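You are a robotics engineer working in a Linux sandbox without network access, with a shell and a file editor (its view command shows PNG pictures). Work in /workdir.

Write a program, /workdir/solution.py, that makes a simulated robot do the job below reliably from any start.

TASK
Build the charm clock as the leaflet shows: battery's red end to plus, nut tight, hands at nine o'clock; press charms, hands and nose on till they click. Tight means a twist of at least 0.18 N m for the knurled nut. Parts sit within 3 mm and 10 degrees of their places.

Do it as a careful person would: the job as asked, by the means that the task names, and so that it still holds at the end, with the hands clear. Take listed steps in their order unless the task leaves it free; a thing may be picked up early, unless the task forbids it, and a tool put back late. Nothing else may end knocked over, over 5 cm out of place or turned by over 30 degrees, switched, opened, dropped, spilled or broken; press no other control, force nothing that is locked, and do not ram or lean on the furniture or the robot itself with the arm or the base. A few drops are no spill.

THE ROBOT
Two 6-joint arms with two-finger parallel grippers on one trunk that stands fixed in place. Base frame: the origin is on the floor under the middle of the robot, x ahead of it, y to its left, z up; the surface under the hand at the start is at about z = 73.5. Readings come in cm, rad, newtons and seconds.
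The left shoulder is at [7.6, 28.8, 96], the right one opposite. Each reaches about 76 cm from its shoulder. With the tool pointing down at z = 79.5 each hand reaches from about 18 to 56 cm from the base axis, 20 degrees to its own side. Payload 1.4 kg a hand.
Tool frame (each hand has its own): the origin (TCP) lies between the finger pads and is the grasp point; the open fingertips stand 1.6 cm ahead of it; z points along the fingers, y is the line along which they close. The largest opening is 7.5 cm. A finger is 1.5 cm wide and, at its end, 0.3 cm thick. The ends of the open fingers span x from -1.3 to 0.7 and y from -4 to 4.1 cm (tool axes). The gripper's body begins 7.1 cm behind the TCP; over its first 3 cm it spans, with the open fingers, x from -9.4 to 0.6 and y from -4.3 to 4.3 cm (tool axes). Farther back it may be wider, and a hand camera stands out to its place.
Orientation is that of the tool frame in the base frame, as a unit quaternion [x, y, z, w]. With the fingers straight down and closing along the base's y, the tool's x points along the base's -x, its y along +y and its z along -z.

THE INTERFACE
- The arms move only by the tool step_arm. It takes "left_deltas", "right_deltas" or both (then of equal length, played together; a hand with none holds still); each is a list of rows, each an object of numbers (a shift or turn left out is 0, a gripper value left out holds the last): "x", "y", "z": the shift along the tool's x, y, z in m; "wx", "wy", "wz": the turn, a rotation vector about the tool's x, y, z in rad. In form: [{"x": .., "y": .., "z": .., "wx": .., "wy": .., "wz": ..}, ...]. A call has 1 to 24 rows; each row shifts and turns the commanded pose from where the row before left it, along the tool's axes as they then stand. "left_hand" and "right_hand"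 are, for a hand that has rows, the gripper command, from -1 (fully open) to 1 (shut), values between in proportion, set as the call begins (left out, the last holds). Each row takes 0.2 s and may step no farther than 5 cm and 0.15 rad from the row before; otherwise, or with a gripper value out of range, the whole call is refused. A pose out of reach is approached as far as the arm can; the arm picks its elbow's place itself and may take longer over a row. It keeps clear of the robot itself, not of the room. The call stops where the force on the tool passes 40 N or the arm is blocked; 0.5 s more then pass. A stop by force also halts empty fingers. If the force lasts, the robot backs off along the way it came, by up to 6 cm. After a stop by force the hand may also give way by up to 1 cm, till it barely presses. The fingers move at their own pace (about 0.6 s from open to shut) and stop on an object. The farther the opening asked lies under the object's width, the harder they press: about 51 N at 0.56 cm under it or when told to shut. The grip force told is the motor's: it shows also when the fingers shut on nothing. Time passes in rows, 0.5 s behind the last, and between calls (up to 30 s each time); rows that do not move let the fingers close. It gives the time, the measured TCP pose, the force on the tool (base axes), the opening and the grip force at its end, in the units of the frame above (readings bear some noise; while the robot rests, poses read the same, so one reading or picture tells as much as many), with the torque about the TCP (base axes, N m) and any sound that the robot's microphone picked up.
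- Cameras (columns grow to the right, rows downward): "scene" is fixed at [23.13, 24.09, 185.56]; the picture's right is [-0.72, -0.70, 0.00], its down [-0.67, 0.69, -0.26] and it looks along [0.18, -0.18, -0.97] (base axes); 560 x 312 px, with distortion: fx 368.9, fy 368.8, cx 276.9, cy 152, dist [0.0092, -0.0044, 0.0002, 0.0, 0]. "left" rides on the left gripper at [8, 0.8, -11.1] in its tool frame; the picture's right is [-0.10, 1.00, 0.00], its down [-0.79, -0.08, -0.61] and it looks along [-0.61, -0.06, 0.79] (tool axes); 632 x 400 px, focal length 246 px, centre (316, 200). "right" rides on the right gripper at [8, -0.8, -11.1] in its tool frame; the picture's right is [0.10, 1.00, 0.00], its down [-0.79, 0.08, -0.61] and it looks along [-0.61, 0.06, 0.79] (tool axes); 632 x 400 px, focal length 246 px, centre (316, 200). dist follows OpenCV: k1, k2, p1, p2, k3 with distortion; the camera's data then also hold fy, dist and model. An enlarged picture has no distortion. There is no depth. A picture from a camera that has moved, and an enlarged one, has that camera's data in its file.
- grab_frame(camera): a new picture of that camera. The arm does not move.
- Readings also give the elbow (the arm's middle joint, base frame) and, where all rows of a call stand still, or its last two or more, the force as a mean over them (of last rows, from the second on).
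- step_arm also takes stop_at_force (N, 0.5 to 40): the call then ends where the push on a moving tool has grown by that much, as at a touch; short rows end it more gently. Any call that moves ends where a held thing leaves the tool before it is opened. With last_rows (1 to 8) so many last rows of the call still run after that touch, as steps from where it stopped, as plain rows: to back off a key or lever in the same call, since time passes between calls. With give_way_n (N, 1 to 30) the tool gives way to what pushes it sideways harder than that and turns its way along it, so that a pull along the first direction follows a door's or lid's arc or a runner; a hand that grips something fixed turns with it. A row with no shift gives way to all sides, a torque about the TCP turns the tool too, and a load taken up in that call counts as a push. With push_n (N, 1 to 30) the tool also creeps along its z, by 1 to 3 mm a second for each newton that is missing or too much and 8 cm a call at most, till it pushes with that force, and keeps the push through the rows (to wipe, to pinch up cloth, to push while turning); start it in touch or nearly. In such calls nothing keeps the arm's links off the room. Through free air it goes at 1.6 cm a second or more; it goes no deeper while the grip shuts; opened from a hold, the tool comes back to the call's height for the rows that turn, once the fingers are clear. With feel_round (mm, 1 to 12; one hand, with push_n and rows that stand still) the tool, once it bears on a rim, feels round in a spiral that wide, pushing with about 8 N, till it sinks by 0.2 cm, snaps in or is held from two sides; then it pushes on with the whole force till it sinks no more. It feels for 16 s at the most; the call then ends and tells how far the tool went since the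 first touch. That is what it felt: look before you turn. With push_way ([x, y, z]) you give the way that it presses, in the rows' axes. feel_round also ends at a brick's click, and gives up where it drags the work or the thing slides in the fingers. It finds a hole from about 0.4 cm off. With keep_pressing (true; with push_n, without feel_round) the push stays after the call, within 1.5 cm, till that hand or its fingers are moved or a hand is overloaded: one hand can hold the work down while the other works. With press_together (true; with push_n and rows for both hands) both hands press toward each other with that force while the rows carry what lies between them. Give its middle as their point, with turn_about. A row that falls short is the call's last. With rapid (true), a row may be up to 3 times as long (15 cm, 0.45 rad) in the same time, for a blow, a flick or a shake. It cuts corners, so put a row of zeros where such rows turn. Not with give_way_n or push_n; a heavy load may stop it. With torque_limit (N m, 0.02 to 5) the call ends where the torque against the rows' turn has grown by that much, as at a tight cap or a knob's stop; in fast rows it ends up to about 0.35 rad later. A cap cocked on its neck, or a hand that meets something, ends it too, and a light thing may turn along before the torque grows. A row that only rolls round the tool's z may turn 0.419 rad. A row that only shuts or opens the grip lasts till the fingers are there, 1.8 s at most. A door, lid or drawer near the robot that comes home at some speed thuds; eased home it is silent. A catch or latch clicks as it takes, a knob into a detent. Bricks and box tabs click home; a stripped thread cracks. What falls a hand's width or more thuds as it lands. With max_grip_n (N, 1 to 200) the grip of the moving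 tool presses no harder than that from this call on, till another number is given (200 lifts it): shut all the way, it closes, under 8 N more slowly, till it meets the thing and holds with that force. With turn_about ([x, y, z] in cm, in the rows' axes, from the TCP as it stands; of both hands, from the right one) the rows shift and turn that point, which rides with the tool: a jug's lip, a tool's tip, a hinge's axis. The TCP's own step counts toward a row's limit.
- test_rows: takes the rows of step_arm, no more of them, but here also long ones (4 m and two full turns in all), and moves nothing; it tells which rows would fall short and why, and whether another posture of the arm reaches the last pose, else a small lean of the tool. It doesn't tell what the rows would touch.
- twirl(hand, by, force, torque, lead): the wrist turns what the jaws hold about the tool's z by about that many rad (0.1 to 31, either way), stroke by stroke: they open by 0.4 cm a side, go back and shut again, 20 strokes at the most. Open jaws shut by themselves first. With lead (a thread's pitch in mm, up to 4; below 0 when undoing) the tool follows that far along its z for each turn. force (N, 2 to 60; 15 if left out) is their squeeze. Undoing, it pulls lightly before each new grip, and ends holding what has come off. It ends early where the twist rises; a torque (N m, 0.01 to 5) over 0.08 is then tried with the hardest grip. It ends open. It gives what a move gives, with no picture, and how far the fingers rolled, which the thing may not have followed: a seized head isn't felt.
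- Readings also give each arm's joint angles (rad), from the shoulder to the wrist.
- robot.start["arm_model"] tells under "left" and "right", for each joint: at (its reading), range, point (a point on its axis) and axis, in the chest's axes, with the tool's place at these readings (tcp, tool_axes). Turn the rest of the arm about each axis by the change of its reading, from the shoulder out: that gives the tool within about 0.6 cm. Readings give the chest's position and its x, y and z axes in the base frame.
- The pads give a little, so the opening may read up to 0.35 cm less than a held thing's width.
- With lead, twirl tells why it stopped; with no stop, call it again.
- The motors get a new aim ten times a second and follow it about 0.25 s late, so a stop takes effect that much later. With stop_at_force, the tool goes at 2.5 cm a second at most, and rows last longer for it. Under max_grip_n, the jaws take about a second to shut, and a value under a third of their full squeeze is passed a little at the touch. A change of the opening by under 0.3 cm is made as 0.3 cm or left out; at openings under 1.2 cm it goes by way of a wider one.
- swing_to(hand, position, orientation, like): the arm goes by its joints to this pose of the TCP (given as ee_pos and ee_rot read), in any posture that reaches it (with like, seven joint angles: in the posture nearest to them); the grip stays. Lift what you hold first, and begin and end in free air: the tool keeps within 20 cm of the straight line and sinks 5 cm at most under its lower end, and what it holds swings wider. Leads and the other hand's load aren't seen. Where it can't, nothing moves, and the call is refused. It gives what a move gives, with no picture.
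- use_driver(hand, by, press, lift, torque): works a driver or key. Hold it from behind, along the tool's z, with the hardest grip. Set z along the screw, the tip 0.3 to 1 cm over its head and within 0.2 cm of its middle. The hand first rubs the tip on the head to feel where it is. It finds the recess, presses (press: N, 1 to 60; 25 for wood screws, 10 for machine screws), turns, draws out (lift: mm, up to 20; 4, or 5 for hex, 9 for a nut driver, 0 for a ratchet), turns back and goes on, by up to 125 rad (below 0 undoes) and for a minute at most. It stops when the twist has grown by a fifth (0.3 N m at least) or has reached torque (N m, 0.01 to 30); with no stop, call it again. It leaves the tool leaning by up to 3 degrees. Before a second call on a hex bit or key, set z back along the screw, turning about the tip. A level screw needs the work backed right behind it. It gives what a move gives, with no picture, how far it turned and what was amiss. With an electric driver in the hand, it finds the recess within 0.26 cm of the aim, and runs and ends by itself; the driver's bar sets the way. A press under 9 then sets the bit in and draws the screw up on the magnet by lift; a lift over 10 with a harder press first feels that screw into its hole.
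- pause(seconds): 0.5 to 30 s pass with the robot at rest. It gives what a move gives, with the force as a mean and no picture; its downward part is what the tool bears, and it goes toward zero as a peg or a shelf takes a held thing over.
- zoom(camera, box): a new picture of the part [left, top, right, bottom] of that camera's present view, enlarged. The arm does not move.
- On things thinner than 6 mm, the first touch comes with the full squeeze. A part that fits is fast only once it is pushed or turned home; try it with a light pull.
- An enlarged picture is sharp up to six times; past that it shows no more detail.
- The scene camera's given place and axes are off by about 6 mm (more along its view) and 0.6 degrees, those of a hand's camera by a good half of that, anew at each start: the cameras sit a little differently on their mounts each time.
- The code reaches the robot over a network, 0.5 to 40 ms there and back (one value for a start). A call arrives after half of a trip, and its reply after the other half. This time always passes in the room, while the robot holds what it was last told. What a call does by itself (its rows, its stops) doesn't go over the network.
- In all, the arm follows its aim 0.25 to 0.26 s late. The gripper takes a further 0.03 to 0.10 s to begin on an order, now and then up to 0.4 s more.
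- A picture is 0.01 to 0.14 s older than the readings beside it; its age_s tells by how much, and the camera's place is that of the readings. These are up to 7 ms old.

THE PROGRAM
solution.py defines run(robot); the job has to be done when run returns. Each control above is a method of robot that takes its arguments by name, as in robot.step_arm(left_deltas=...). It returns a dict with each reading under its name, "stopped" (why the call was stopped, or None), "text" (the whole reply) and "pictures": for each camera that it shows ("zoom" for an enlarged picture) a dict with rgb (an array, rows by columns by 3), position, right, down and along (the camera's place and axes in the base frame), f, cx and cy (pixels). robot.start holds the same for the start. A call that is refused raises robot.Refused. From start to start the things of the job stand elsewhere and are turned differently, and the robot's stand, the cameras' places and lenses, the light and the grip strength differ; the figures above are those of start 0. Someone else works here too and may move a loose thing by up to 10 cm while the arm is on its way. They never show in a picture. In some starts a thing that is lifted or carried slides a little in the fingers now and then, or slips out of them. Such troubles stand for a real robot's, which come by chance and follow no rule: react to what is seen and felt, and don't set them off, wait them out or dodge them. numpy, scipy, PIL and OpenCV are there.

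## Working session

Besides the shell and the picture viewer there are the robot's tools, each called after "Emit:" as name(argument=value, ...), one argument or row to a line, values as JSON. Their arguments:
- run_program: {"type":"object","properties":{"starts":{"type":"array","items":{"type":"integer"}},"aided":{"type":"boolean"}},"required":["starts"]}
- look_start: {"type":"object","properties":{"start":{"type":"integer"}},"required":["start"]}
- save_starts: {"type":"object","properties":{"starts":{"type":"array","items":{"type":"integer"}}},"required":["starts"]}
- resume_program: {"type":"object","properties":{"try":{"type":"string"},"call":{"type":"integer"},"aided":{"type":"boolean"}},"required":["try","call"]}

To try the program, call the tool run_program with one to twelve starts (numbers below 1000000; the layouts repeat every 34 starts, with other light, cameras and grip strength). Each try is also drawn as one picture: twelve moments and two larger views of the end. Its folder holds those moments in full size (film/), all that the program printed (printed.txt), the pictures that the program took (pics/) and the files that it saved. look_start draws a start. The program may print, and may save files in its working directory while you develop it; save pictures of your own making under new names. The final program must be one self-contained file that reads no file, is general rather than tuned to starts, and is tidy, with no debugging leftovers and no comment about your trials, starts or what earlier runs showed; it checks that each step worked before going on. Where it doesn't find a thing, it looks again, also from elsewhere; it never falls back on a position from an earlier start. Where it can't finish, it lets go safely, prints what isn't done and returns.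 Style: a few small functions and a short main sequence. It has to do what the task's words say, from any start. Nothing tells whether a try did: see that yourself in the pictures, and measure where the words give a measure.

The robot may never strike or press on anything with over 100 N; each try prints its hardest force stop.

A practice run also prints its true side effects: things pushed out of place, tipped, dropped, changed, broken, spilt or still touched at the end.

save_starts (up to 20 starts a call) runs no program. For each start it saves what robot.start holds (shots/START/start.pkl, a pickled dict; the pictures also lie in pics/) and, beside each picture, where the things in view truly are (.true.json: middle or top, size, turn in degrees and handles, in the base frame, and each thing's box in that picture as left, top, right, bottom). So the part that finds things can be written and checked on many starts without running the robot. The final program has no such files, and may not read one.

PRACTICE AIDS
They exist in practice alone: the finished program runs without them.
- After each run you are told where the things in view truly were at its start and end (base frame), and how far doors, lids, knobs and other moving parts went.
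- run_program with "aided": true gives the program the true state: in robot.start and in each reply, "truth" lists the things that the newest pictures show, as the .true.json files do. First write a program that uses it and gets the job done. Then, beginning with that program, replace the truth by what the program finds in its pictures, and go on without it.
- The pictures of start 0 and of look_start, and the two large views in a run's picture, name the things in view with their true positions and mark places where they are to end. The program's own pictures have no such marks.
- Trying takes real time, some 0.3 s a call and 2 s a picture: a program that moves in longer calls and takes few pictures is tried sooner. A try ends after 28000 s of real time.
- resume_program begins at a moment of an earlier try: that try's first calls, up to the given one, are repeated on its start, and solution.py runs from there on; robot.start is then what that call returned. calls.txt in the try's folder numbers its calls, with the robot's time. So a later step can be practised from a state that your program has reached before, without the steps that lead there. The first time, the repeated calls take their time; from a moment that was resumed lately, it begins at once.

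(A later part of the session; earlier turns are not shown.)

Emit:
run_program(
  starts=[27,28,29,30,31,32,33,114,117,120,124,139],
  aided=false,
)

```text
start 27: the program ran to its end; ended at 1882 s after 1109 calls; force stops 0; side effects: none; picture: runs/047_start27/film.png
truly, at the start (base frame, cm): bear face dial middle [37.4, 50.9, 74.3], turned -37.0 degrees; clock battery middle [58.1, 40.1, 74.2], turned -95.0 degrees; knurled nut middle [66.5, 11.9, 73.9], turned 43.0 degrees; red bear charm middle [44.4, -10.4, 74.0], turned 165.0 degrees; pink heart charm middle [29.2, 17.9, 74.0], turned -116.0 degrees; gold star charm middle [48.0, -1.3, 74.0], turned -38.0 degrees; yellow bear charm middle [24.2, -13.4, 74.0], turned 89.0 degrees; gold star charm middle [54.4, -10.4, 74.0], turned -78.0 degrees; pink heart charm middle [38.8, -9.0, 74.0], turned -66.0 degrees; blue bear charm middle [26.8, 6.2, 74.0], turned -39.0 degrees; pink heart charm middle [36.5, -3.0, 74.0], turned -61.0 degrees; gold star charm middle [23.2, 0.5, 74.0], turned -113.0 degrees; green bear charm middle [59.9, 13.3, 74.0], turned -73.0 degrees; gold star charm middle [48.7, -21.1, 74.0], turned 166.0 degrees; pink heart charm middle [41.1, 6.4, 74.0], turned -61.0 degrees; hour hand middle [54.4, 3.5, 73.9], turned -68.0 degrees
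truly, at the end (base frame, cm): bear face dial middle [46.1, 19.9, 77.4], turned -93.0 degrees; knurled nut middle [46.0, 19.9, 78.7], turned -48.0 degrees; red bear charm middle [54.4, 19.5, 77.8], turned -93.0 degrees; pink heart charm middle [38.6, 16.1, 77.8], turned -93.0 degrees; gold star charm middle [50.6, 27.0, 77.8], turned -21.0 degrees; yellow bear charm middle [45.7, 11.6, 77.8], turned -93.0 degrees; gold star charm middle [41.6, 13.1, 77.8], turned -20.0 degrees; pink heart charm middle [53.0, 15.4, 77.8], turned -92.0 degrees; blue bear charm middle [37.9, 20.3, 77.8], turned -93.0 degrees; pink heart charm middle [53.4, 23.7, 77.8], turned -92.0 degrees; gold star charm middle [49.7, 12.6, 77.8], turned 51.0 degrees; green bear charm middle [46.5, 28.2, 77.8], turned -93.0 degrees; gold star charm middle [42.1, 27.4, 77.8], turned 50.0 degrees; pink heart charm middle [39.0, 24.4, 77.8], turned -93.0 degrees; hour hand middle [46.1, 21.6, 79.8], turned -93.0 degrees; minute hand middle [73.4, -6.7, 73.9], turned 134.0 degrees
Stopped, as no minute hand is to be seen within reach. Not done: minute hand, nose

start 28: the program ran to its end; ended at 1692 s after 949 calls; force stops 0; side effects: none; picture: runs/047_start28/film.png
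truly, at the start (base frame, cm): bear face dial middle [48.9, 32.9, 74.3], turned -46.0 degrees; clock battery middle [59.6, 14.3, 74.2], turned 10.0 degrees; knurled nut middle [61.2, -9.1, 73.9], turned -171.0 degrees; red bear charm middle [39.4, -24.3, 74.0], turned 146.0 degrees; pink heart charm middle [30.8, -4.8, 74.0], turned -99.0 degrees; gold star charm middle [53.4, -22.0, 74.0], turned -66.0 degrees; yellow bear charm middle [39.7, -37.8, 74.0], turned -109.0 degrees; gold star charm middle [46.1, -33.0, 74.0], turned 69.0 degrees; pink heart charm middle [51.6, -16.8, 74.0], turned -108.0 degrees; blue bear charm middle [32.2, -16.4, 74.0], turned 68.0 degrees; pink heart charm middle [46.4, -22.1, 74.0], turned -86.0 degrees; gold star charm middle [30.7, -33.4, 74.0], turned 25.0 degrees; green bear charm middle [64.5, -2.6, 74.0], turned -124.0 degrees; gold star charm middle [52.0, -43.5, 74.0], turned -115.0 degrees; pink heart charm middle [39.6, -18.8, 74.0], turned -71.0 degrees; hour hand middle [62.6, -19.0, 73.9], turned 166.0 degrees
truly, at the end (base frame, cm): bear face dial middle [45.9, -0.3, 77.4], turned -89.0 degrees; knurled nut middle [45.9, -0.2, 78.7], turned 123.0 degrees; red bear charm middle [54.3, -0.2, 77.8], turned -89.0 degrees; pink heart charm middle [53.0, 4.0, 77.8], turned -89.0 degrees; gold star charm middle [50.0, -7.5, 77.8], turned 126.0 degrees; yellow bear charm middle [46.1, -8.6, 77.8], turned -89.0 degrees; gold star charm middle [41.7, -7.4, 77.8], turned 55.0 degrees; pink heart charm middle [53.1, -4.3, 77.8], turned -89.0 degrees; blue bear charm middle [37.7, -0.4, 77.8], turned -89.0 degrees; pink heart charm middle [38.6, 3.8, 77.8], turned -90.0 degrees; gold star charm middle [41.5, 6.8, 77.8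], turned 126.0 degrees; green bear charm middle [45.9, 8.0, 77.8], turned -90.0 degrees; gold star charm middle [50.0, 7.1, 77.8], turned -18.0 degrees; pink heart charm middle [38.7, -4.5, 77.8], turned -90.0 degrees; hour hand middle [45.9, 1.5, 79.8], turned -89.0 degrees; minute hand middle [48.6, -0.2, 80.8], turned -90.0 degrees
The clock is built.

start 29: the program ran to its end; ended at 1736 s after 974 calls; force stops 0; side effects: none; picture: runs/047_start29/film.png
truly, at the start (base frame, cm): bear face dial middle [39.9, 43.0, 74.3], turned -155.0 degrees; clock battery middle [63.9, 23.0, 74.2], turned -98.0 degrees; knurled nut middle [61.8, 1.7, 73.9], turned 45.0 degrees; red bear charm middle [40.8, -15.2, 74.0], turned -119.0 degrees; pink heart charm middle [28.4, 9.2, 74.0], turned -66.0 degrees; gold star charm middle [43.6, -8.8, 74.0], turned -80.0 degrees; yellow bear charm middle [27.5, -15.8, 74.0], turned -117.0 degrees; gold star charm middle [33.7, -17.2, 74.0], turned -92.0 degrees; pink heart charm middle [48.5, -12.2, 74.0], turned -106.0 degrees; blue bear charm middle [32.8, 3.9, 74.0], turned 116.0 degrees; pink heart charm middle [38.3, -0.3, 74.0], turned -114.0 degrees; gold star charm middle [26.5, -7.6, 74.0], turned -127.0 degrees; green bear charm middle [51.8, -1.6, 74.0], turned -114.0 degrees; gold star charm middle [37.3, -22.6, 74.0], turned -20.0 degrees; pink heart charm middle [43.3, -3.9, 74.0], turned -79.0 degrees; hour hand middle [65.6, -4.5, 73.9], turned 2.0 degrees
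truly, at the end (base frame, cm): bear face dial middle [45.8, 14.8, 77.4], turned -92.0 degrees; clock battery middle [40.2, 14.9, 75.4], turned -91.0 degrees; knurled nut middle [45.8, 14.7, 78.7], turned -78.0 degrees; red bear charm middle [54.2, 14.5, 77.8], turned -93.0 degrees; pink heart charm middle [38.4, 10.9, 77.8], turned -91.0 degrees; gold star charm middle [49.8, 7.5, 77.8], turned -93.0 degrees; yellow bear charm middle [45.6, 6.5, 77.8], turned -91.0 degrees; gold star charm middle [41.4, 7.9, 77.8], turned -20.0 degrees; pink heart charm middle [38.7, 19.2, 77.8], turned -91.0 degrees; blue bear charm middle [37.6, 15.1, 77.8], turned -92.0 degrees; pink heart charm middle [53.0, 18.7, 77.8], turned -92.0 degrees; gold star charm middle [50.2, 21.7, 77.8], turned -164.0 degrees; green bear charm middle [46.1, 23.1, 77.8], turned -92.0 degrees; gold star charm middle [41.9, 22.2, 77.8], turned -20.0 degrees; pink heart charm middle [52.8, 10.4, 77.8], turned -91.0 degrees; hour hand middle [45.9, 16.5, 79.8], turned -92.0 degrees
The clock is built.

start 30: the program ran to its end; ended at 1843 s after 1041 calls; force stops 0; side effects: none; picture: runs/047_start30/film.png
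truly, at the start (base frame, cm): bear face dial middle [41.4, 48.0, 74.3], turned -154.0 degrees; clock battery middle [59.6, 29.7, 74.2], turned -23.0 degrees; knurled nut middle [60.6, 12.6, 73.9], turned 128.0 degrees; red bear charm middle [39.3, -13.5, 74.0], turned -72.0 degrees; pink heart charm middle [34.1, -3.3, 74.0], turned -94.0 degrees; gold star charm middle [47.5, -3.8, 74.0], turned -75.0 degrees; yellow bear charm middle [48.3, -32.0, 74.0], turned -143.0 degrees; gold star charm middle [33.7, -21.0, 74.0], turned -21.0 degrees; pink heart charm middle [52.7, -12.1, 74.0], turned -110.0 degrees; blue bear charm middle [32.9, 3.6, 74.0], turned 25.0 degrees; pink heart charm middle [38.7, 0.0, 74.0], turned -72.0 degrees; gold star charm middle [40.4, -6.3, 74.0], turned 64.0 degrees; green bear charm middle [54.4, -0.6, 74.0], turned -84.0 degrees; gold star charm middle [54.4, -17.5, 74.0], turned 102.0 degrees; pink heart charm middle [49.2, 1.5, 74.0], turned -87.0 degrees; hour hand middle [64.5, 6.5, 73.9], turned 130.0 degrees
truly, at the end (base frame, cm): bear face dial middle [45.8, 14.8, 77.4], turned -89.0 degrees; clock battery middle [40.1, 14.8, 75.5], turned -89.0 degrees; knurled nut middle [45.7, 14.8, 78.7], turned 54.0 degrees; red bear charm middle [54.1, 14.9, 77.8], turned -90.0 degrees; pink heart charm middle [52.9, 10.7, 77.8], turned -89.0 degrees; gold star charm middle [50.0, 7.5, 77.8], turned -162.0 degrees; yellow bear charm middle [45.9, 6.5, 77.8], turned -90.0 degrees; gold star charm middle [41.6, 21.9, 77.8], turned -89.0 degrees; pink heart charm middle [38.5, 10.6, 77.8], turned -89.0 degrees; blue bear charm middle [37.5, 14.7, 77.8], turned -90.0 degrees; pink heart charm middle [52.8, 19.0, 77.8], turned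 -90.0 degrees; gold star charm middle [49.9, 22.0, 77.8], turned -89.0 degrees; green bear charm middle [45.7, 23.1, 77.8], turned -90.0 degrees; gold star charm middle [41.5, 7.6, 77.8], turned 55.0 degrees; pink heart charm middle [38.4, 18.9, 77.8], turned -89.0 degrees; hour hand middle [45.7, 16.5, 79.8], turned -90.0 degrees
The clock is built.

start 31: the program ran to its end; ended at 1675 s after 936 calls; force stops 0; side effects: none; picture: runs/047_start31/film.png
truly, at the start (base frame, cm): bear face dial middle [47.5, 30.3, 74.3], turned -28.0 degrees; clock battery middle [59.7, 4.6, 74.2], turned -145.0 degrees; knurled nut middle [61.1, -11.2, 73.9], turned -91.0 degrees; red bear charm middle [43.6, -31.2, 74.0], turned -75.0 degrees; pink heart charm middle [28.4, -8.0, 74.0], turned -81.0 degrees; gold star charm middle [51.3, -22.3, 74.0], turned -90.0 degrees; yellow bear charm middle [21.1, -28.8, 74.0], turned 178.0 degrees; gold star charm middle [39.9, -47.3, 74.0], turned 45.0 degrees; pink heart charm middle [40.7, -22.4, 74.0], turned -78.0 degrees; blue bear charm middle [32.9, -14.7, 74.0], turned -132.0 degrees; pink heart charm middle [45.4, -24.7, 74.0], turned -112.0 degrees; gold star charm middle [29.9, -29.3, 74.0], turned -88.0 degrees; green bear charm middle [50.1, -16.1, 74.0], turned -72.0 degrees; gold star charm middle [61.7, -32.0, 74.0], turned 78.0 degrees; pink heart charm middle [40.2, -15.5, 74.0], turned -57.0 degrees; hour hand middle [66.7, -15.2, 73.9], turned -89.0 degrees
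truly, at the end (base frame, cm): bear face dial middle [45.5, 0.0, 77.4], turned -90.0 degrees; clock battery middle [39.9, 0.0, 75.4], turned -91.0 degrees; knurled nut middle [45.5, 0.0, 78.7], turned -161.0 degrees; red bear charm middle [53.8, 0.0, 77.8], turned -89.0 degrees; pink heart charm middle [38.2, -4.2, 77.8], turned -90.0 degrees; gold star charm middle [49.6, 7.3, 77.8], turned -18.0 degrees; yellow bear charm middle [45.5, -8.3, 77.8], turned -90.0 degrees; gold star charm middle [49.6, -7.1, 77.8], turned -18.0 degrees; pink heart charm middle [52.5, -4.2, 77.8], turned -90.0 degrees; blue bear charm middle [37.2, 0.0, 77.8], turned -90.0 degrees; pink heart charm middle [38.2, 4.1, 77.8], turned -90.0 degrees; gold star charm middle [41.4, -7.2, 77.8], turned -91.0 degrees; green bear charm middle [45.5, 8.3, 77.8], turned -90.0 degrees; gold star charm middle [41.2, 7.1, 77.8], turned 126.0 degrees; pink heart charm middle [52.5, 4.1, 77.8], turned -90.0 degrees; hour hand middle [45.5, 1.7, 79.8], turned -90.0 degrees
The clock is built.

start 32: the program ran to its end; ended at 3130 s after 1740 calls; force stops 0; side effects: none; picture: runs/047_start32/film.png
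truly, at the start (base frame, cm): bear face dial middle [43.2, 37.9, 74.3], turned 17.0 degrees; clock battery middle [64.8, 23.4, 74.2], turned -142.0 degrees; knurled nut middle [64.6, 11.5, 73.9], turned 175.0 degrees; red bear charm middle [51.7, -17.7, 74.0], turned -91.0 degrees; pink heart charm middle [36.3, 5.8, 74.0], turned -110.0 degrees; gold star charm middle [45.8, -5.8, 74.0], turned -100.0 degrees; yellow bear charm middle [31.4, -24.4, 74.0], turned 107.0 degrees; gold star charm middle [47.1, -31.5, 74.0], turned 140.0 degrees; pink heart charm middle [69.9, -13.4, 74.0], turned -127.0 degrees; blue bear charm middle [34.1, -6.0, 74.0], turned -83.0 degrees; pink heart charm middle [40.9, -3.5, 74.0], turned -62.0 degrees; gold star charm middle [38.8, -22.3, 74.0], turned 17.0 degrees; green bear charm middle [54.6, -3.9, 74.0], turned -62.0 degrees; gold star charm middle [53.6, -24.6, 74.0], turned -127.0 degrees; pink heart charm middle [60.6, -5.1, 74.0], turned -52.0 degrees; hour hand middle [50.7, -11.4, 73.9], turned 5.0 degrees
truly, at the end (base frame, cm): bear face dial middle [50.5, 10.8, 77.4], turned -88.0 degrees; knurled nut middle [50.5, 10.8, 78.7], turned 179.0 degrees; red bear charm middle [51.7, -17.7, 74.0], turned -91.0 degrees; pink heart charm middle [33.1, 4.2, 74.0], turned -59.0 degrees; gold star charm middle [45.8, -5.8, 74.0], turned -100.0 degrees; yellow bear charm middle [31.4, -24.4, 74.0], turned 107.0 degrees; gold star charm middle [47.1, -31.5, 74.0], turned 140.0 degrees; pink heart charm middle [69.9, -13.4, 74.0], turned -127.0 degrees; blue bear charm middle [42.3, 10.5, 77.8], turned -88.0 degrees; pink heart charm middle [40.9, -3.5, 74.0], turned -62.0 degrees; gold star charm middle [38.8, -22.3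, 74.0], turned 17.0 degrees; green bear charm middle [50.3, 19.1, 77.8], turned -88.0 degrees; gold star charm middle [53.6, -24.6, 74.0], turned -127.0 degrees; pink heart charm middle [60.6, -5.1, 74.0], turned -52.0 degrees; hour hand middle [50.7, -11.4, 73.9], turned 5.0 degrees; minute hand middle [65.3, -20.1, 73.9], turned 100.0 degrees
Stopped, as no yellow bear is to be seen within reach. Not done: yellow bear, red bear, heart, heart, heart, heart, star, star, star, star, hour hand, minute hand, nose

start 33: the program ran to its end; ended at 2148 s after 1211 calls; force stops 0; side effects: none; picture: runs/047_start33/film.png
truly, at the start (base frame, cm): bear face dial middle [46.4, 41.2, 74.3], turned -30.0 degrees; clock battery middle [68.6, 17.1, 74.2], turned 118.0 degrees; knurled nut middle [61.2, 22.7, 73.9], turned -175.0 degrees; red bear charm middle [51.6, -16.8, 74.0], turned -176.0 degrees; pink heart charm middle [41.9, -9.7, 74.0], turned -109.0 degrees; gold star charm middle [58.6, -9.3, 74.0], turned 116.0 degrees; yellow bear charm middle [34.5, -19.4, 74.0], turned -52.0 degrees; gold star charm middle [53.2, -31.1, 74.0], turned -157.0 degrees; pink heart charm middle [53.5, -23.1, 74.0], turned -58.0 degrees; blue bear charm middle [35.7, -11.7, 74.0], turned -19.0 degrees; pink heart charm middle [42.0, -4.0, 74.0], turned -120.0 degrees; gold star charm middle [43.8, -19.9, 74.0], turned -78.0 degrees; green bear charm middle [67.0, 2.6, 74.0], turned -64.0 degrees; gold star charm middle [65.9, -31.9, 74.0], turned 108.0 degrees; pink heart charm middle [49.0, -3.7, 74.0], turned -102.0 degrees; hour hand middle [70.1, -8.1, 73.9], turned -5.0 degrees
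truly, at the end (base frame, cm): bear face dial middle [50.7, 9.9, 77.4], turned -92.0 degrees; clock battery middle [45.1, 10.1, 75.4], turned -91.0 degrees; knurled nut middle [50.7, 9.9, 78.7], turned 98.0 degrees; red bear charm middle [59.0, 9.6, 77.8], turned -91.0 degrees; pink heart charm middle [57.6, 5.5, 77.8], turned -92.0 degrees; gold star charm middle [54.4, 2.5, 77.8], turned 124.0 degrees; yellow bear charm middle [50.5, 1.6, 77.8], turned -91.0 degrees; gold star charm middle [46.3, 2.7, 77.8], turned -164.0 degrees; pink heart charm middle [43.3, 6.0, 77.8], turned -94.0 degrees; blue bear charm middle [42.5, 10.2, 77.8], turned -93.0 degrees; pink heart charm middle [57.9, 13.8, 77.8], turned -90.0 degrees; gold star charm middle [55.2, 17.0, 77.8], turned -92.0 degrees; green bear charm middle [51.0, 18.2, 77.8], turned -92.0 degrees; gold star charm middle [46.8, 17.4, 77.8], turned -20.0 degrees; pink heart charm middle [43.5, 14.3, 77.8], turned -91.0 degrees; hour hand middle [50.7, 11.6, 79.8], turned -92.0 degrees
The clock is built.

start 114: the program ran to its end; ended at 2096 s after 1212 calls; force stops 0; side effects: none; picture: runs/047_start114/film.png
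truly, at the start (base frame, cm): bear face dial middle [33.5, 38.1, 74.3], turned 72.0 degrees; clock battery middle [61.6, 11.9, 74.2], turned 165.0 degrees; knurled nut middle [55.0, 23.4, 73.9], turned -32.0 degrees; red bear charm middle [43.0, -21.4, 74.0], turned -107.0 degrees; pink heart charm middle [51.0, -4.8, 74.0], turned -113.0 degrees; gold star charm middle [53.9, -11.0, 74.0], turned -6.0 degrees; yellow bear charm middle [36.5, -32.8, 74.0], turned 49.0 degrees; gold star charm middle [38.6, -27.0, 74.0], turned 163.0 degrees; pink heart charm middle [54.6, -22.9, 74.0], turned -87.0 degrees; blue bear charm middle [26.1, 0.2, 74.0], turned -129.0 degrees; pink heart charm middle [56.0, -2.8, 74.0], turned -90.0 degrees; gold star charm middle [35.8, -19.6, 74.0], turned 10.0 degrees; green bear charm middle [62.3, 1.6, 74.0], turned -117.0 degrees; gold star charm middle [57.3, -38.2, 74.0], turned 29.0 degrees; pink heart charm middle [40.2, -6.2, 74.0], turned -122.0 degrees; hour hand middle [62.3, -8.3, 73.9], turned 105.0 degrees
truly, at the end (base frame, cm): bear face dial middle [45.4, 9.9, 77.4], turned -91.0 degrees; clock battery middle [39.8, 10.1, 75.4], turned -91.0 degrees; knurled nut middle [45.4, 9.9, 78.7], turned -142.0 degrees; red bear charm middle [53.7, 9.8, 77.8], turned -91.0 degrees; pink heart charm middle [52.4, 5.7, 77.8], turned -91.0 degrees; gold star charm middle [49.3, 2.8, 77.8], turned 53.0 degrees; yellow bear charm middle [45.3, 1.6, 77.8], turned -91.0 degrees; gold star charm middle [41.1, 2.7, 77.8], turned -163.0 degrees; pink heart charm middle [38.0, 5.9, 77.8], turned -91.0 degrees; blue bear charm middle [37.1, 10.1, 77.8], turned -92.0 degrees; pink heart charm middle [38.2, 14.2, 77.8], turned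 -91.0 degrees; gold star charm middle [49.8, 17.0, 77.8], turned -91.0 degrees; green bear charm middle [45.6, 18.2, 77.8], turned -91.0 degrees; gold star charm middle [41.4, 17.0, 77.8], turned -164.0 degrees; pink heart charm middle [52.5, 14.0, 77.8], turned -91.0 degrees; hour hand middle [45.4, 11.7, 79.8], turned -91.0 degrees
The clock is built.

start 117: the program ran to its end; ended at 1838 s after 1045 calls; force stops 0; side effects: none; picture: runs/047_start117/film.png
truly, at the start (base frame, cm): bear face dial middle [36.8, 48.8, 74.3], turned 143.0 degrees; clock battery middle [61.2, 31.9, 74.2], turned 171.0 degrees; knurled nut middle [66.2, 15.3, 73.9], turned -150.0 degrees; red bear charm middle [43.6, -14.3, 74.0], turned 4.0 degrees; pink heart charm middle [33.0, 4.2, 74.0], turned -104.0 degrees; gold star charm middle [52.9, -4.7, 74.0], turned 117.0 degrees; yellow bear charm middle [28.1, -4.2, 74.0], turned -29.0 degrees; gold star charm middle [42.9, -20.7, 74.0], turned 62.0 degrees; pink heart charm middle [61.2, -0.7, 74.0], turned -82.0 degrees; blue bear charm middle [26.4, 8.3, 74.0], turned -69.0 degrees; pink heart charm middle [40.4, 4.5, 74.0], turned -105.0 degrees; gold star charm middle [36.2, -5.9, 74.0], turned -104.0 degrees; green bear charm middle [49.8, 5.4, 74.0], turned -155.0 degrees; gold star charm middle [50.5, -18.2, 74.0], turned 140.0 degrees; pink heart charm middle [44.9, 4.5, 74.0], turned -90.0 degrees; hour hand middle [57.3, 6.3, 73.9], turned 7.0 degrees
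truly, at the end (base frame, cm): bear face dial middle [45.5, 19.8, 77.4], turned -90.0 degrees; knurled nut middle [45.5, 19.9, 78.7], turned 95.0 degrees; red bear charm middle [53.9, 19.8, 77.8], turned -90.0 degrees; pink heart charm middle [52.6, 24.0, 77.8], turned -90.0 degrees; gold star charm middle [41.4, 12.8, 77.8], turned -18.0 degrees; yellow bear charm middle [45.6, 11.5, 77.8], turned -91.0 degrees; gold star charm middle [49.7, 12.8, 77.8], turned -18.0 degrees; pink heart charm middle [38.2, 24.0, 77.8], turned -90.0 degrees; blue bear charm middle [37.3, 19.9, 77.8], turned -90.0 degrees; pink heart charm middle [52.6, 15.7, 77.8], turned -91.0 degrees; gold star charm middle [49.7, 26.9, 77.8], turned -162.0 degrees; green bear charm middle [45.6, 28.1, 77.8], turned -90.0 degrees; gold star charm middle [41.4, 27.2, 77.8], turned -18.0 degrees; pink heart charm middle [38.2, 15.7, 77.8], turned -90.0 degrees; hour hand middle [45.5, 21.6, 79.8], turned -90.0 degrees; minute hand middle [48.2, 19.9, 80.8], turned -90.0 degrees
The clock is built.

start 120: the program ran to its end; ended at 2156 s after 1231 calls; force stops 0; side effects: none; picture: runs/047_start120/film.png
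truly, at the start (base frame, cm): bear face dial middle [53.6, 29.9, 74.3], turned -112.0 degrees; clock battery middle [61.2, 6.5, 74.2], turned -43.0 degrees; knurled nut middle [62.8, 1.0, 73.9], turned 4.0 degrees; red bear charm middle [38.5, -22.4, 74.0], turned -105.0 degrees; pink heart charm middle [31.5, -7.6, 74.0], turned -56.0 degrees; gold star charm middle [51.4, -20.1, 74.0], turned -107.0 degrees; yellow bear charm middle [24.4, -18.4, 74.0], turned 27.0 degrees; gold star charm middle [27.3, -29.2, 74.0], turned 134.0 degrees; pink heart charm middle [44.0, -29.8, 74.0], turned -83.0 degrees; blue bear charm middle [30.5, -19.8, 74.0], turned -90.0 degrees; pink heart charm middle [35.8, -14.5, 74.0], turned -124.0 degrees; gold star charm middle [35.1, -32.5, 74.0], turned -64.0 degrees; green bear charm middle [51.3, -14.7, 74.0], turned -88.0 degrees; gold star charm middle [42.1, -40.3, 74.0], turned 64.0 degrees; pink heart charm middle [41.4, -14.7, 74.0], turned -97.0 degrees; hour hand middle [63.6, -4.7, 73.9], turned -9.0 degrees
truly, at the end (base frame, cm): bear face dial middle [45.8, 1.3, 77.4], turned -83.0 degrees; knurled nut middle [45.8, 1.3, 78.7], turned 133.0 degrees; red bear charm middle [54.1, 2.3, 77.8], turned -83.0 degrees; pink heart charm middle [53.3, -2.0, 77.8], turned -84.0 degrees; gold star charm middle [50.8, -5.2, 77.8], turned -12.0 degrees; yellow bear charm middle [46.8, -6.9, 77.8], turned -83.0 degrees; gold star charm middle [48.9, 8.8, 77.8], turned 132.0 degrees; pink heart charm middle [38.1, 4.5, 77.8], turned -83.0 degrees; blue bear charm middle [37.6, 0.3, 77.8], turned -83.0 degrees; pink heart charm middle [52.3, 6.3, 77.8], turned -83.0 degrees; gold star charm middle [42.5, -6.2, 77.8], turned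 -11.0 degrees; green bear charm middle [44.8, 9.5, 77.8], turned -83.0 degrees; gold star charm middle [40.6, 8.0, 77.8], turned 61.0 degrees; pink heart charm middle [39.0, -3.7, 77.8], turned -84.0 degrees; hour hand middle [45.6, 3.0, 79.8], turned -83.0 degrees; minute hand middle [48.5, 1.6, 80.8], turned -83.0 degrees
The clock is built.

start 124: the program ran to its end; ended at 2099 s after 1165 calls; force stops 0; side effects: none; picture: runs/047_start124/film.png
truly, at the start (base frame, cm): bear face dial middle [42.2, 36.6, 74.3], turned 83.0 degrees; clock battery middle [61.2, 32.0, 74.2], turned 157.0 degrees; knurled nut middle [64.0, 1.8, 73.9], turned 47.0 degrees; red bear charm middle [46.0, -18.8, 74.0], turned -78.0 degrees; pink heart charm middle [37.8, -6.4, 74.0], turned -97.0 degrees; gold star charm middle [50.7, -16.6, 74.0], turned -88.0 degrees; yellow bear charm middle [18.3, -13.2, 74.0], turned -104.0 degrees; gold star charm middle [34.5, -26.4, 74.0], turned 111.0 degrees; pink heart charm middle [62.3, -7.4, 74.0], turned -121.0 degrees; blue bear charm middle [27.8, -0.7, 74.0], turned -23.0 degrees; pink heart charm middle [44.5, -10.9, 74.0], turned -118.0 degrees; gold star charm middle [37.0, -16.3, 74.0], turned -121.0 degrees; green bear charm middle [50.8, -4.9, 74.0], turned -91.0 degrees; gold star charm middle [50.5, -34.2, 74.0], turned -132.0 degrees; pink heart charm middle [45.5, -5.8, 74.0], turned -99.0 degrees; hour hand middle [58.2, 0.9, 73.9], turned 93.0 degrees
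truly, at the end (base frame, cm): bear face dial middle [45.1, 10.1, 77.4], turned -92.0 degrees; knurled nut middle [45.1, 10.0, 78.7], turned -117.0 degrees; red bear charm middle [53.4, 9.8, 77.8], turned -91.0 degrees; pink heart charm middle [52.3, 14.0, 77.8], turned -92.0 degrees; gold star charm middle [49.0, 2.9, 77.8], turned -20.0 degrees; yellow bear charm middle [44.9, 1.8, 77.8], turned -92.0 degrees; gold star charm middle [41.0, 17.5, 77.8], turned 52.0 degrees; pink heart charm middle [37.9, 14.4, 77.8], turned -92.0 degrees; blue bear charm middle [36.8, 10.3, 77.8], turned -91.0 degrees; pink heart charm middle [37.7, 6.1, 77.8], turned -93.0 degrees; gold star charm middle [49.4, 17.0, 77.8], turned -164.0 degrees; green bear charm middle [45.4, 18.4, 77.8], turned -92.0 degrees; gold star charm middle [40.8, 3.0, 77.8], turned -92.0 degrees; pink heart charm middle [52.0, 5.7, 77.8], turned -91.0 degrees; hour hand middle [45.1, 11.7, 79.8], turned -92.0 degrees; minute hand middle [47.8, 9.9, 80.8], turned -92.0 degrees
The clock is built.

start 139: the program ran to its end; ended at 1901 s after 1071 calls; force stops 0; side effects: none; picture: runs/047_start139/film.png
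truly, at the start (base frame, cm): bear face dial middle [39.2, 40.4, 74.3], turned 64.0 degrees; clock battery middle [62.7, 23.1, 74.2], turned -101.0 degrees; knurled nut middle [60.8, 6.5, 73.9], turned 164.0 degrees; red bear charm middle [42.0, -23.2, 74.0], turned 114.0 degrees; pink heart charm middle [33.2, 2.9, 74.0], turned -98.0 degrees; gold star charm middle [38.5, -4.2, 74.0], turned -87.0 degrees; yellow bear charm middle [22.4, -22.2, 74.0], turned 41.0 degrees; gold star charm middle [32.8, -29.1, 74.0], turned -158.0 degrees; pink heart charm middle [47.7, -24.1, 74.0], turned -92.0 degrees; blue bear charm middle [28.7, -2.2, 74.0], turned -97.0 degrees; pink heart charm middle [40.1, -12.1, 74.0], turned -78.0 degrees; gold star charm middle [45.3, -8.9, 74.0], turned -114.0 degrees; green bear charm middle [58.8, -5.4, 74.0], turned -74.0 degrees; gold star charm middle [46.9, -31.5, 74.0], turned 112.0 degrees; pink heart charm middle [53.7, -3.3, 74.0], turned -121.0 degrees; hour hand middle [67.1, -9.2, 73.9], turned -98.0 degrees
truly, at the end (base frame, cm): bear face dial middle [45.6, 10.2, 77.4], turned -92.0 degrees; clock battery middle [39.9, 10.3, 75.5], turned -91.0 degrees; knurled nut middle [45.5, 10.1, 78.7], turned 63.0 degrees; red bear charm middle [53.9, 9.9, 77.8], turned -92.0 degrees; pink heart charm middle [52.8, 14.1, 77.8], turned -92.0 degrees; gold star charm middle [49.8, 17.1, 77.8], turned 125.0 degrees; yellow bear charm middle [45.4, 1.9, 77.8], turned -92.0 degrees; gold star charm middle [41.5, 17.4, 77.8], turned 124.0 degrees; pink heart charm middle [38.1, 6.2, 77.8], turned -92.0 degrees; blue bear charm middle [37.3, 10.4, 77.8], turned -92.0 degrees; pink heart charm middle [52.5, 5.8, 77.8], turned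 -92.0 degrees; gold star charm middle [49.6, 2.8, 77.8], turned -92.0 degrees; green bear charm middle [45.9, 18.4, 77.8], turned -91.0 degrees; gold star charm middle [41.0, 3.0, 77.8], turned 124.0 degrees; pink heart charm middle [38.4, 14.5, 77.8], turned -92.0 degrees; hour hand middle [45.6, 11.8, 79.8], turned -92.0 degrees
The clock is built.
```

```bash
cd /workdir; cat dev/r2.py; ls runs/047_start32 | head; ls runs/047_start32/pics | wc -l; ls runs/047_start32/pics | head -8; head -5 runs/047_start32/calls.txt; cat runs/047_start27/printed.txt | tail -3
```

```text
exec(open('/workdir/dev/lib.py').read())
run=sys.argv[1]; P=np.array([float(x) for x in sys.argv[2].split(',')]); lo,hi=map(int,sys.argv[3].split(','))
ims=[]
for f in sorted(glob.glob(f'/workdir/runs/{run}/pics/*.json'),key=lambda f:int(f.split('/')[-1].split('_')[0])):
    n=int(f.split('/')[-1].split('_')[0])
    if 'scene' in f or not lo<=n<=hi: continue
    d=json.load(open(f)); d['rgb']=cv2.imread(f[:-4]+'png')[...,::-1].copy()
    if 'f' not in d: continue
    pic=mkpic(d); u=pic.project(P)
    if (u>5).all() and (u<pic.size-5).all() and (P-pic.camera[:3,3])@pic.camera[:3,2]>0:
        im=d['rgb']; cv2.circle(im,tuple(map(int,u)),25,(255,0,0),1); im=cv2.resize(im,(316,200),interpolation=cv2.INTER_AREA); cv2.putText(im,f"{n} {np.round(d['position'])}",(3,12),0,0.45,(255,255,0)); ims.append(im)
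print(len(ims)); ims=ims[:20]; ims+=[np.zeros((200,316,3),np.uint8)]*(-len(ims)%4 if ims else 4)
cv2.imwrite(sys.argv[4],np.vstack([np.hstack(ims[i:i+4]) for i in range(0,len(ims),4)])[...,::-1])
calls.txt
film
film.png
pics
printed.txt
solution.py
1562
000_left.json
000_left.png
000_right.json
000_right.png
000_scene.json
000_scene.png
003_left.json
003_left.png
1 3.0 s step_arm
2 4.9 s step_arm
3 4.9 s grab_frame
4 8.3 s step_arm
5 9.4 s step_arm
Stopped, as no minute hand is to be seen within reach. Not done: minute hand, nose
```

View /workdir/runs/047_start27/film.png

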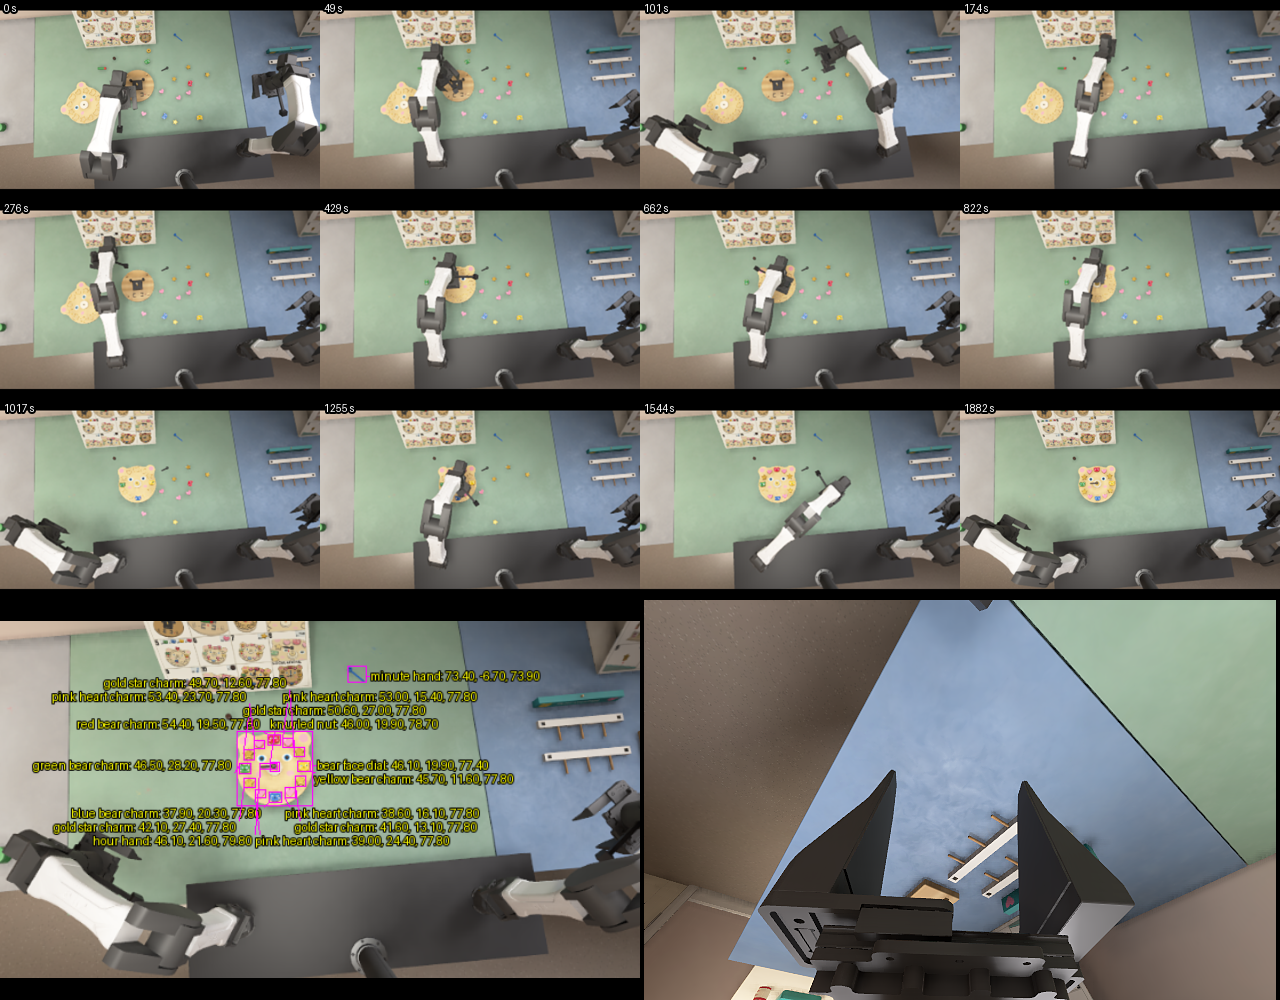

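View /workdir/runs/047_start32/film.png

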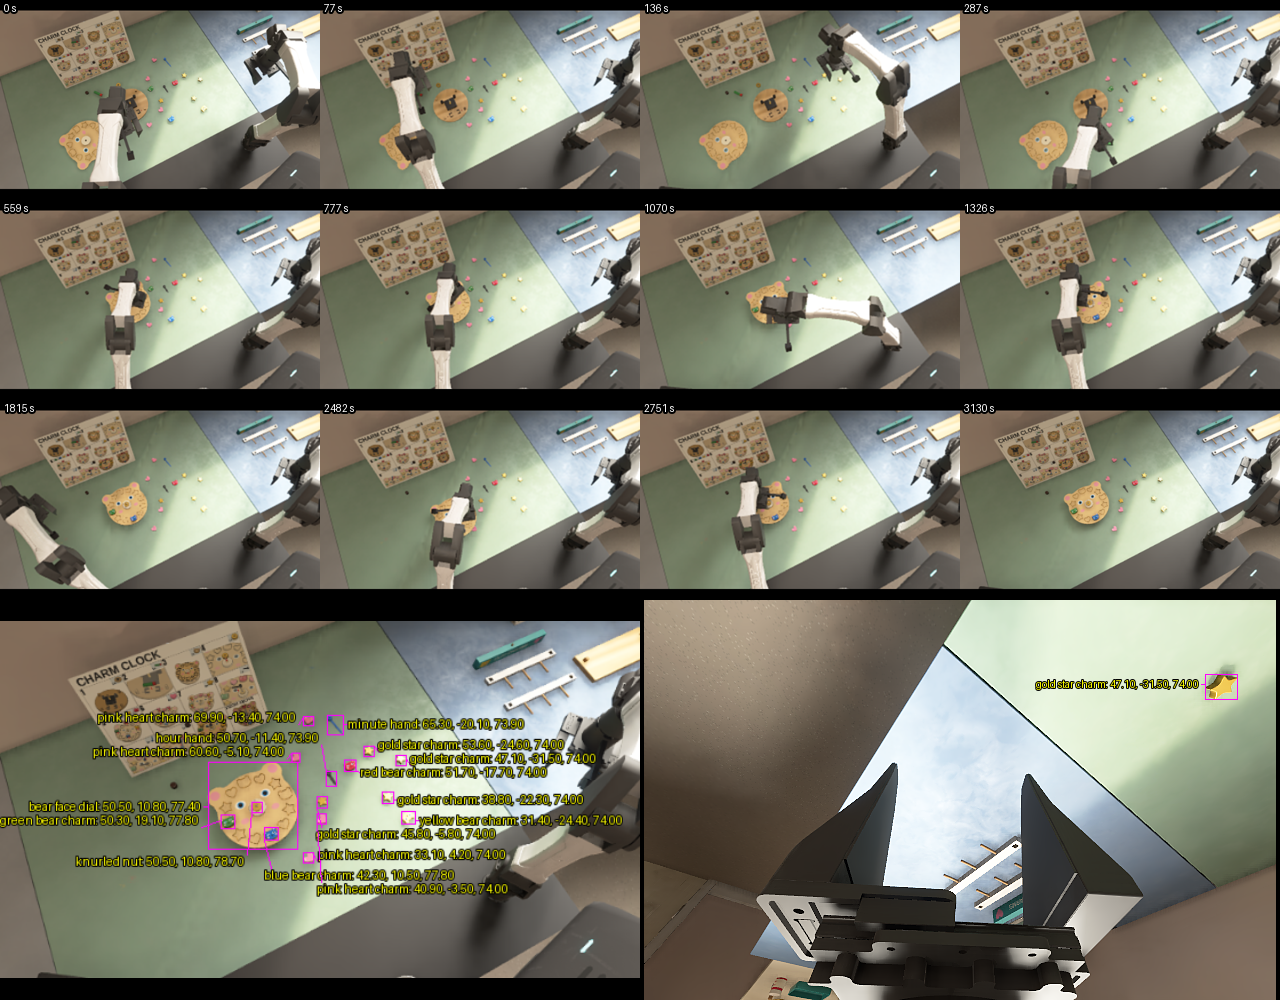

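```bash
cd /workdir; python dev/r2.py 047_start32 31.4,-24.4,74 0,900 /tmp/a.png; python dev/r2.py 047_start27 73.4,-6.7,74 0,1200 /tmp/b.png
```

```text
29
36
```

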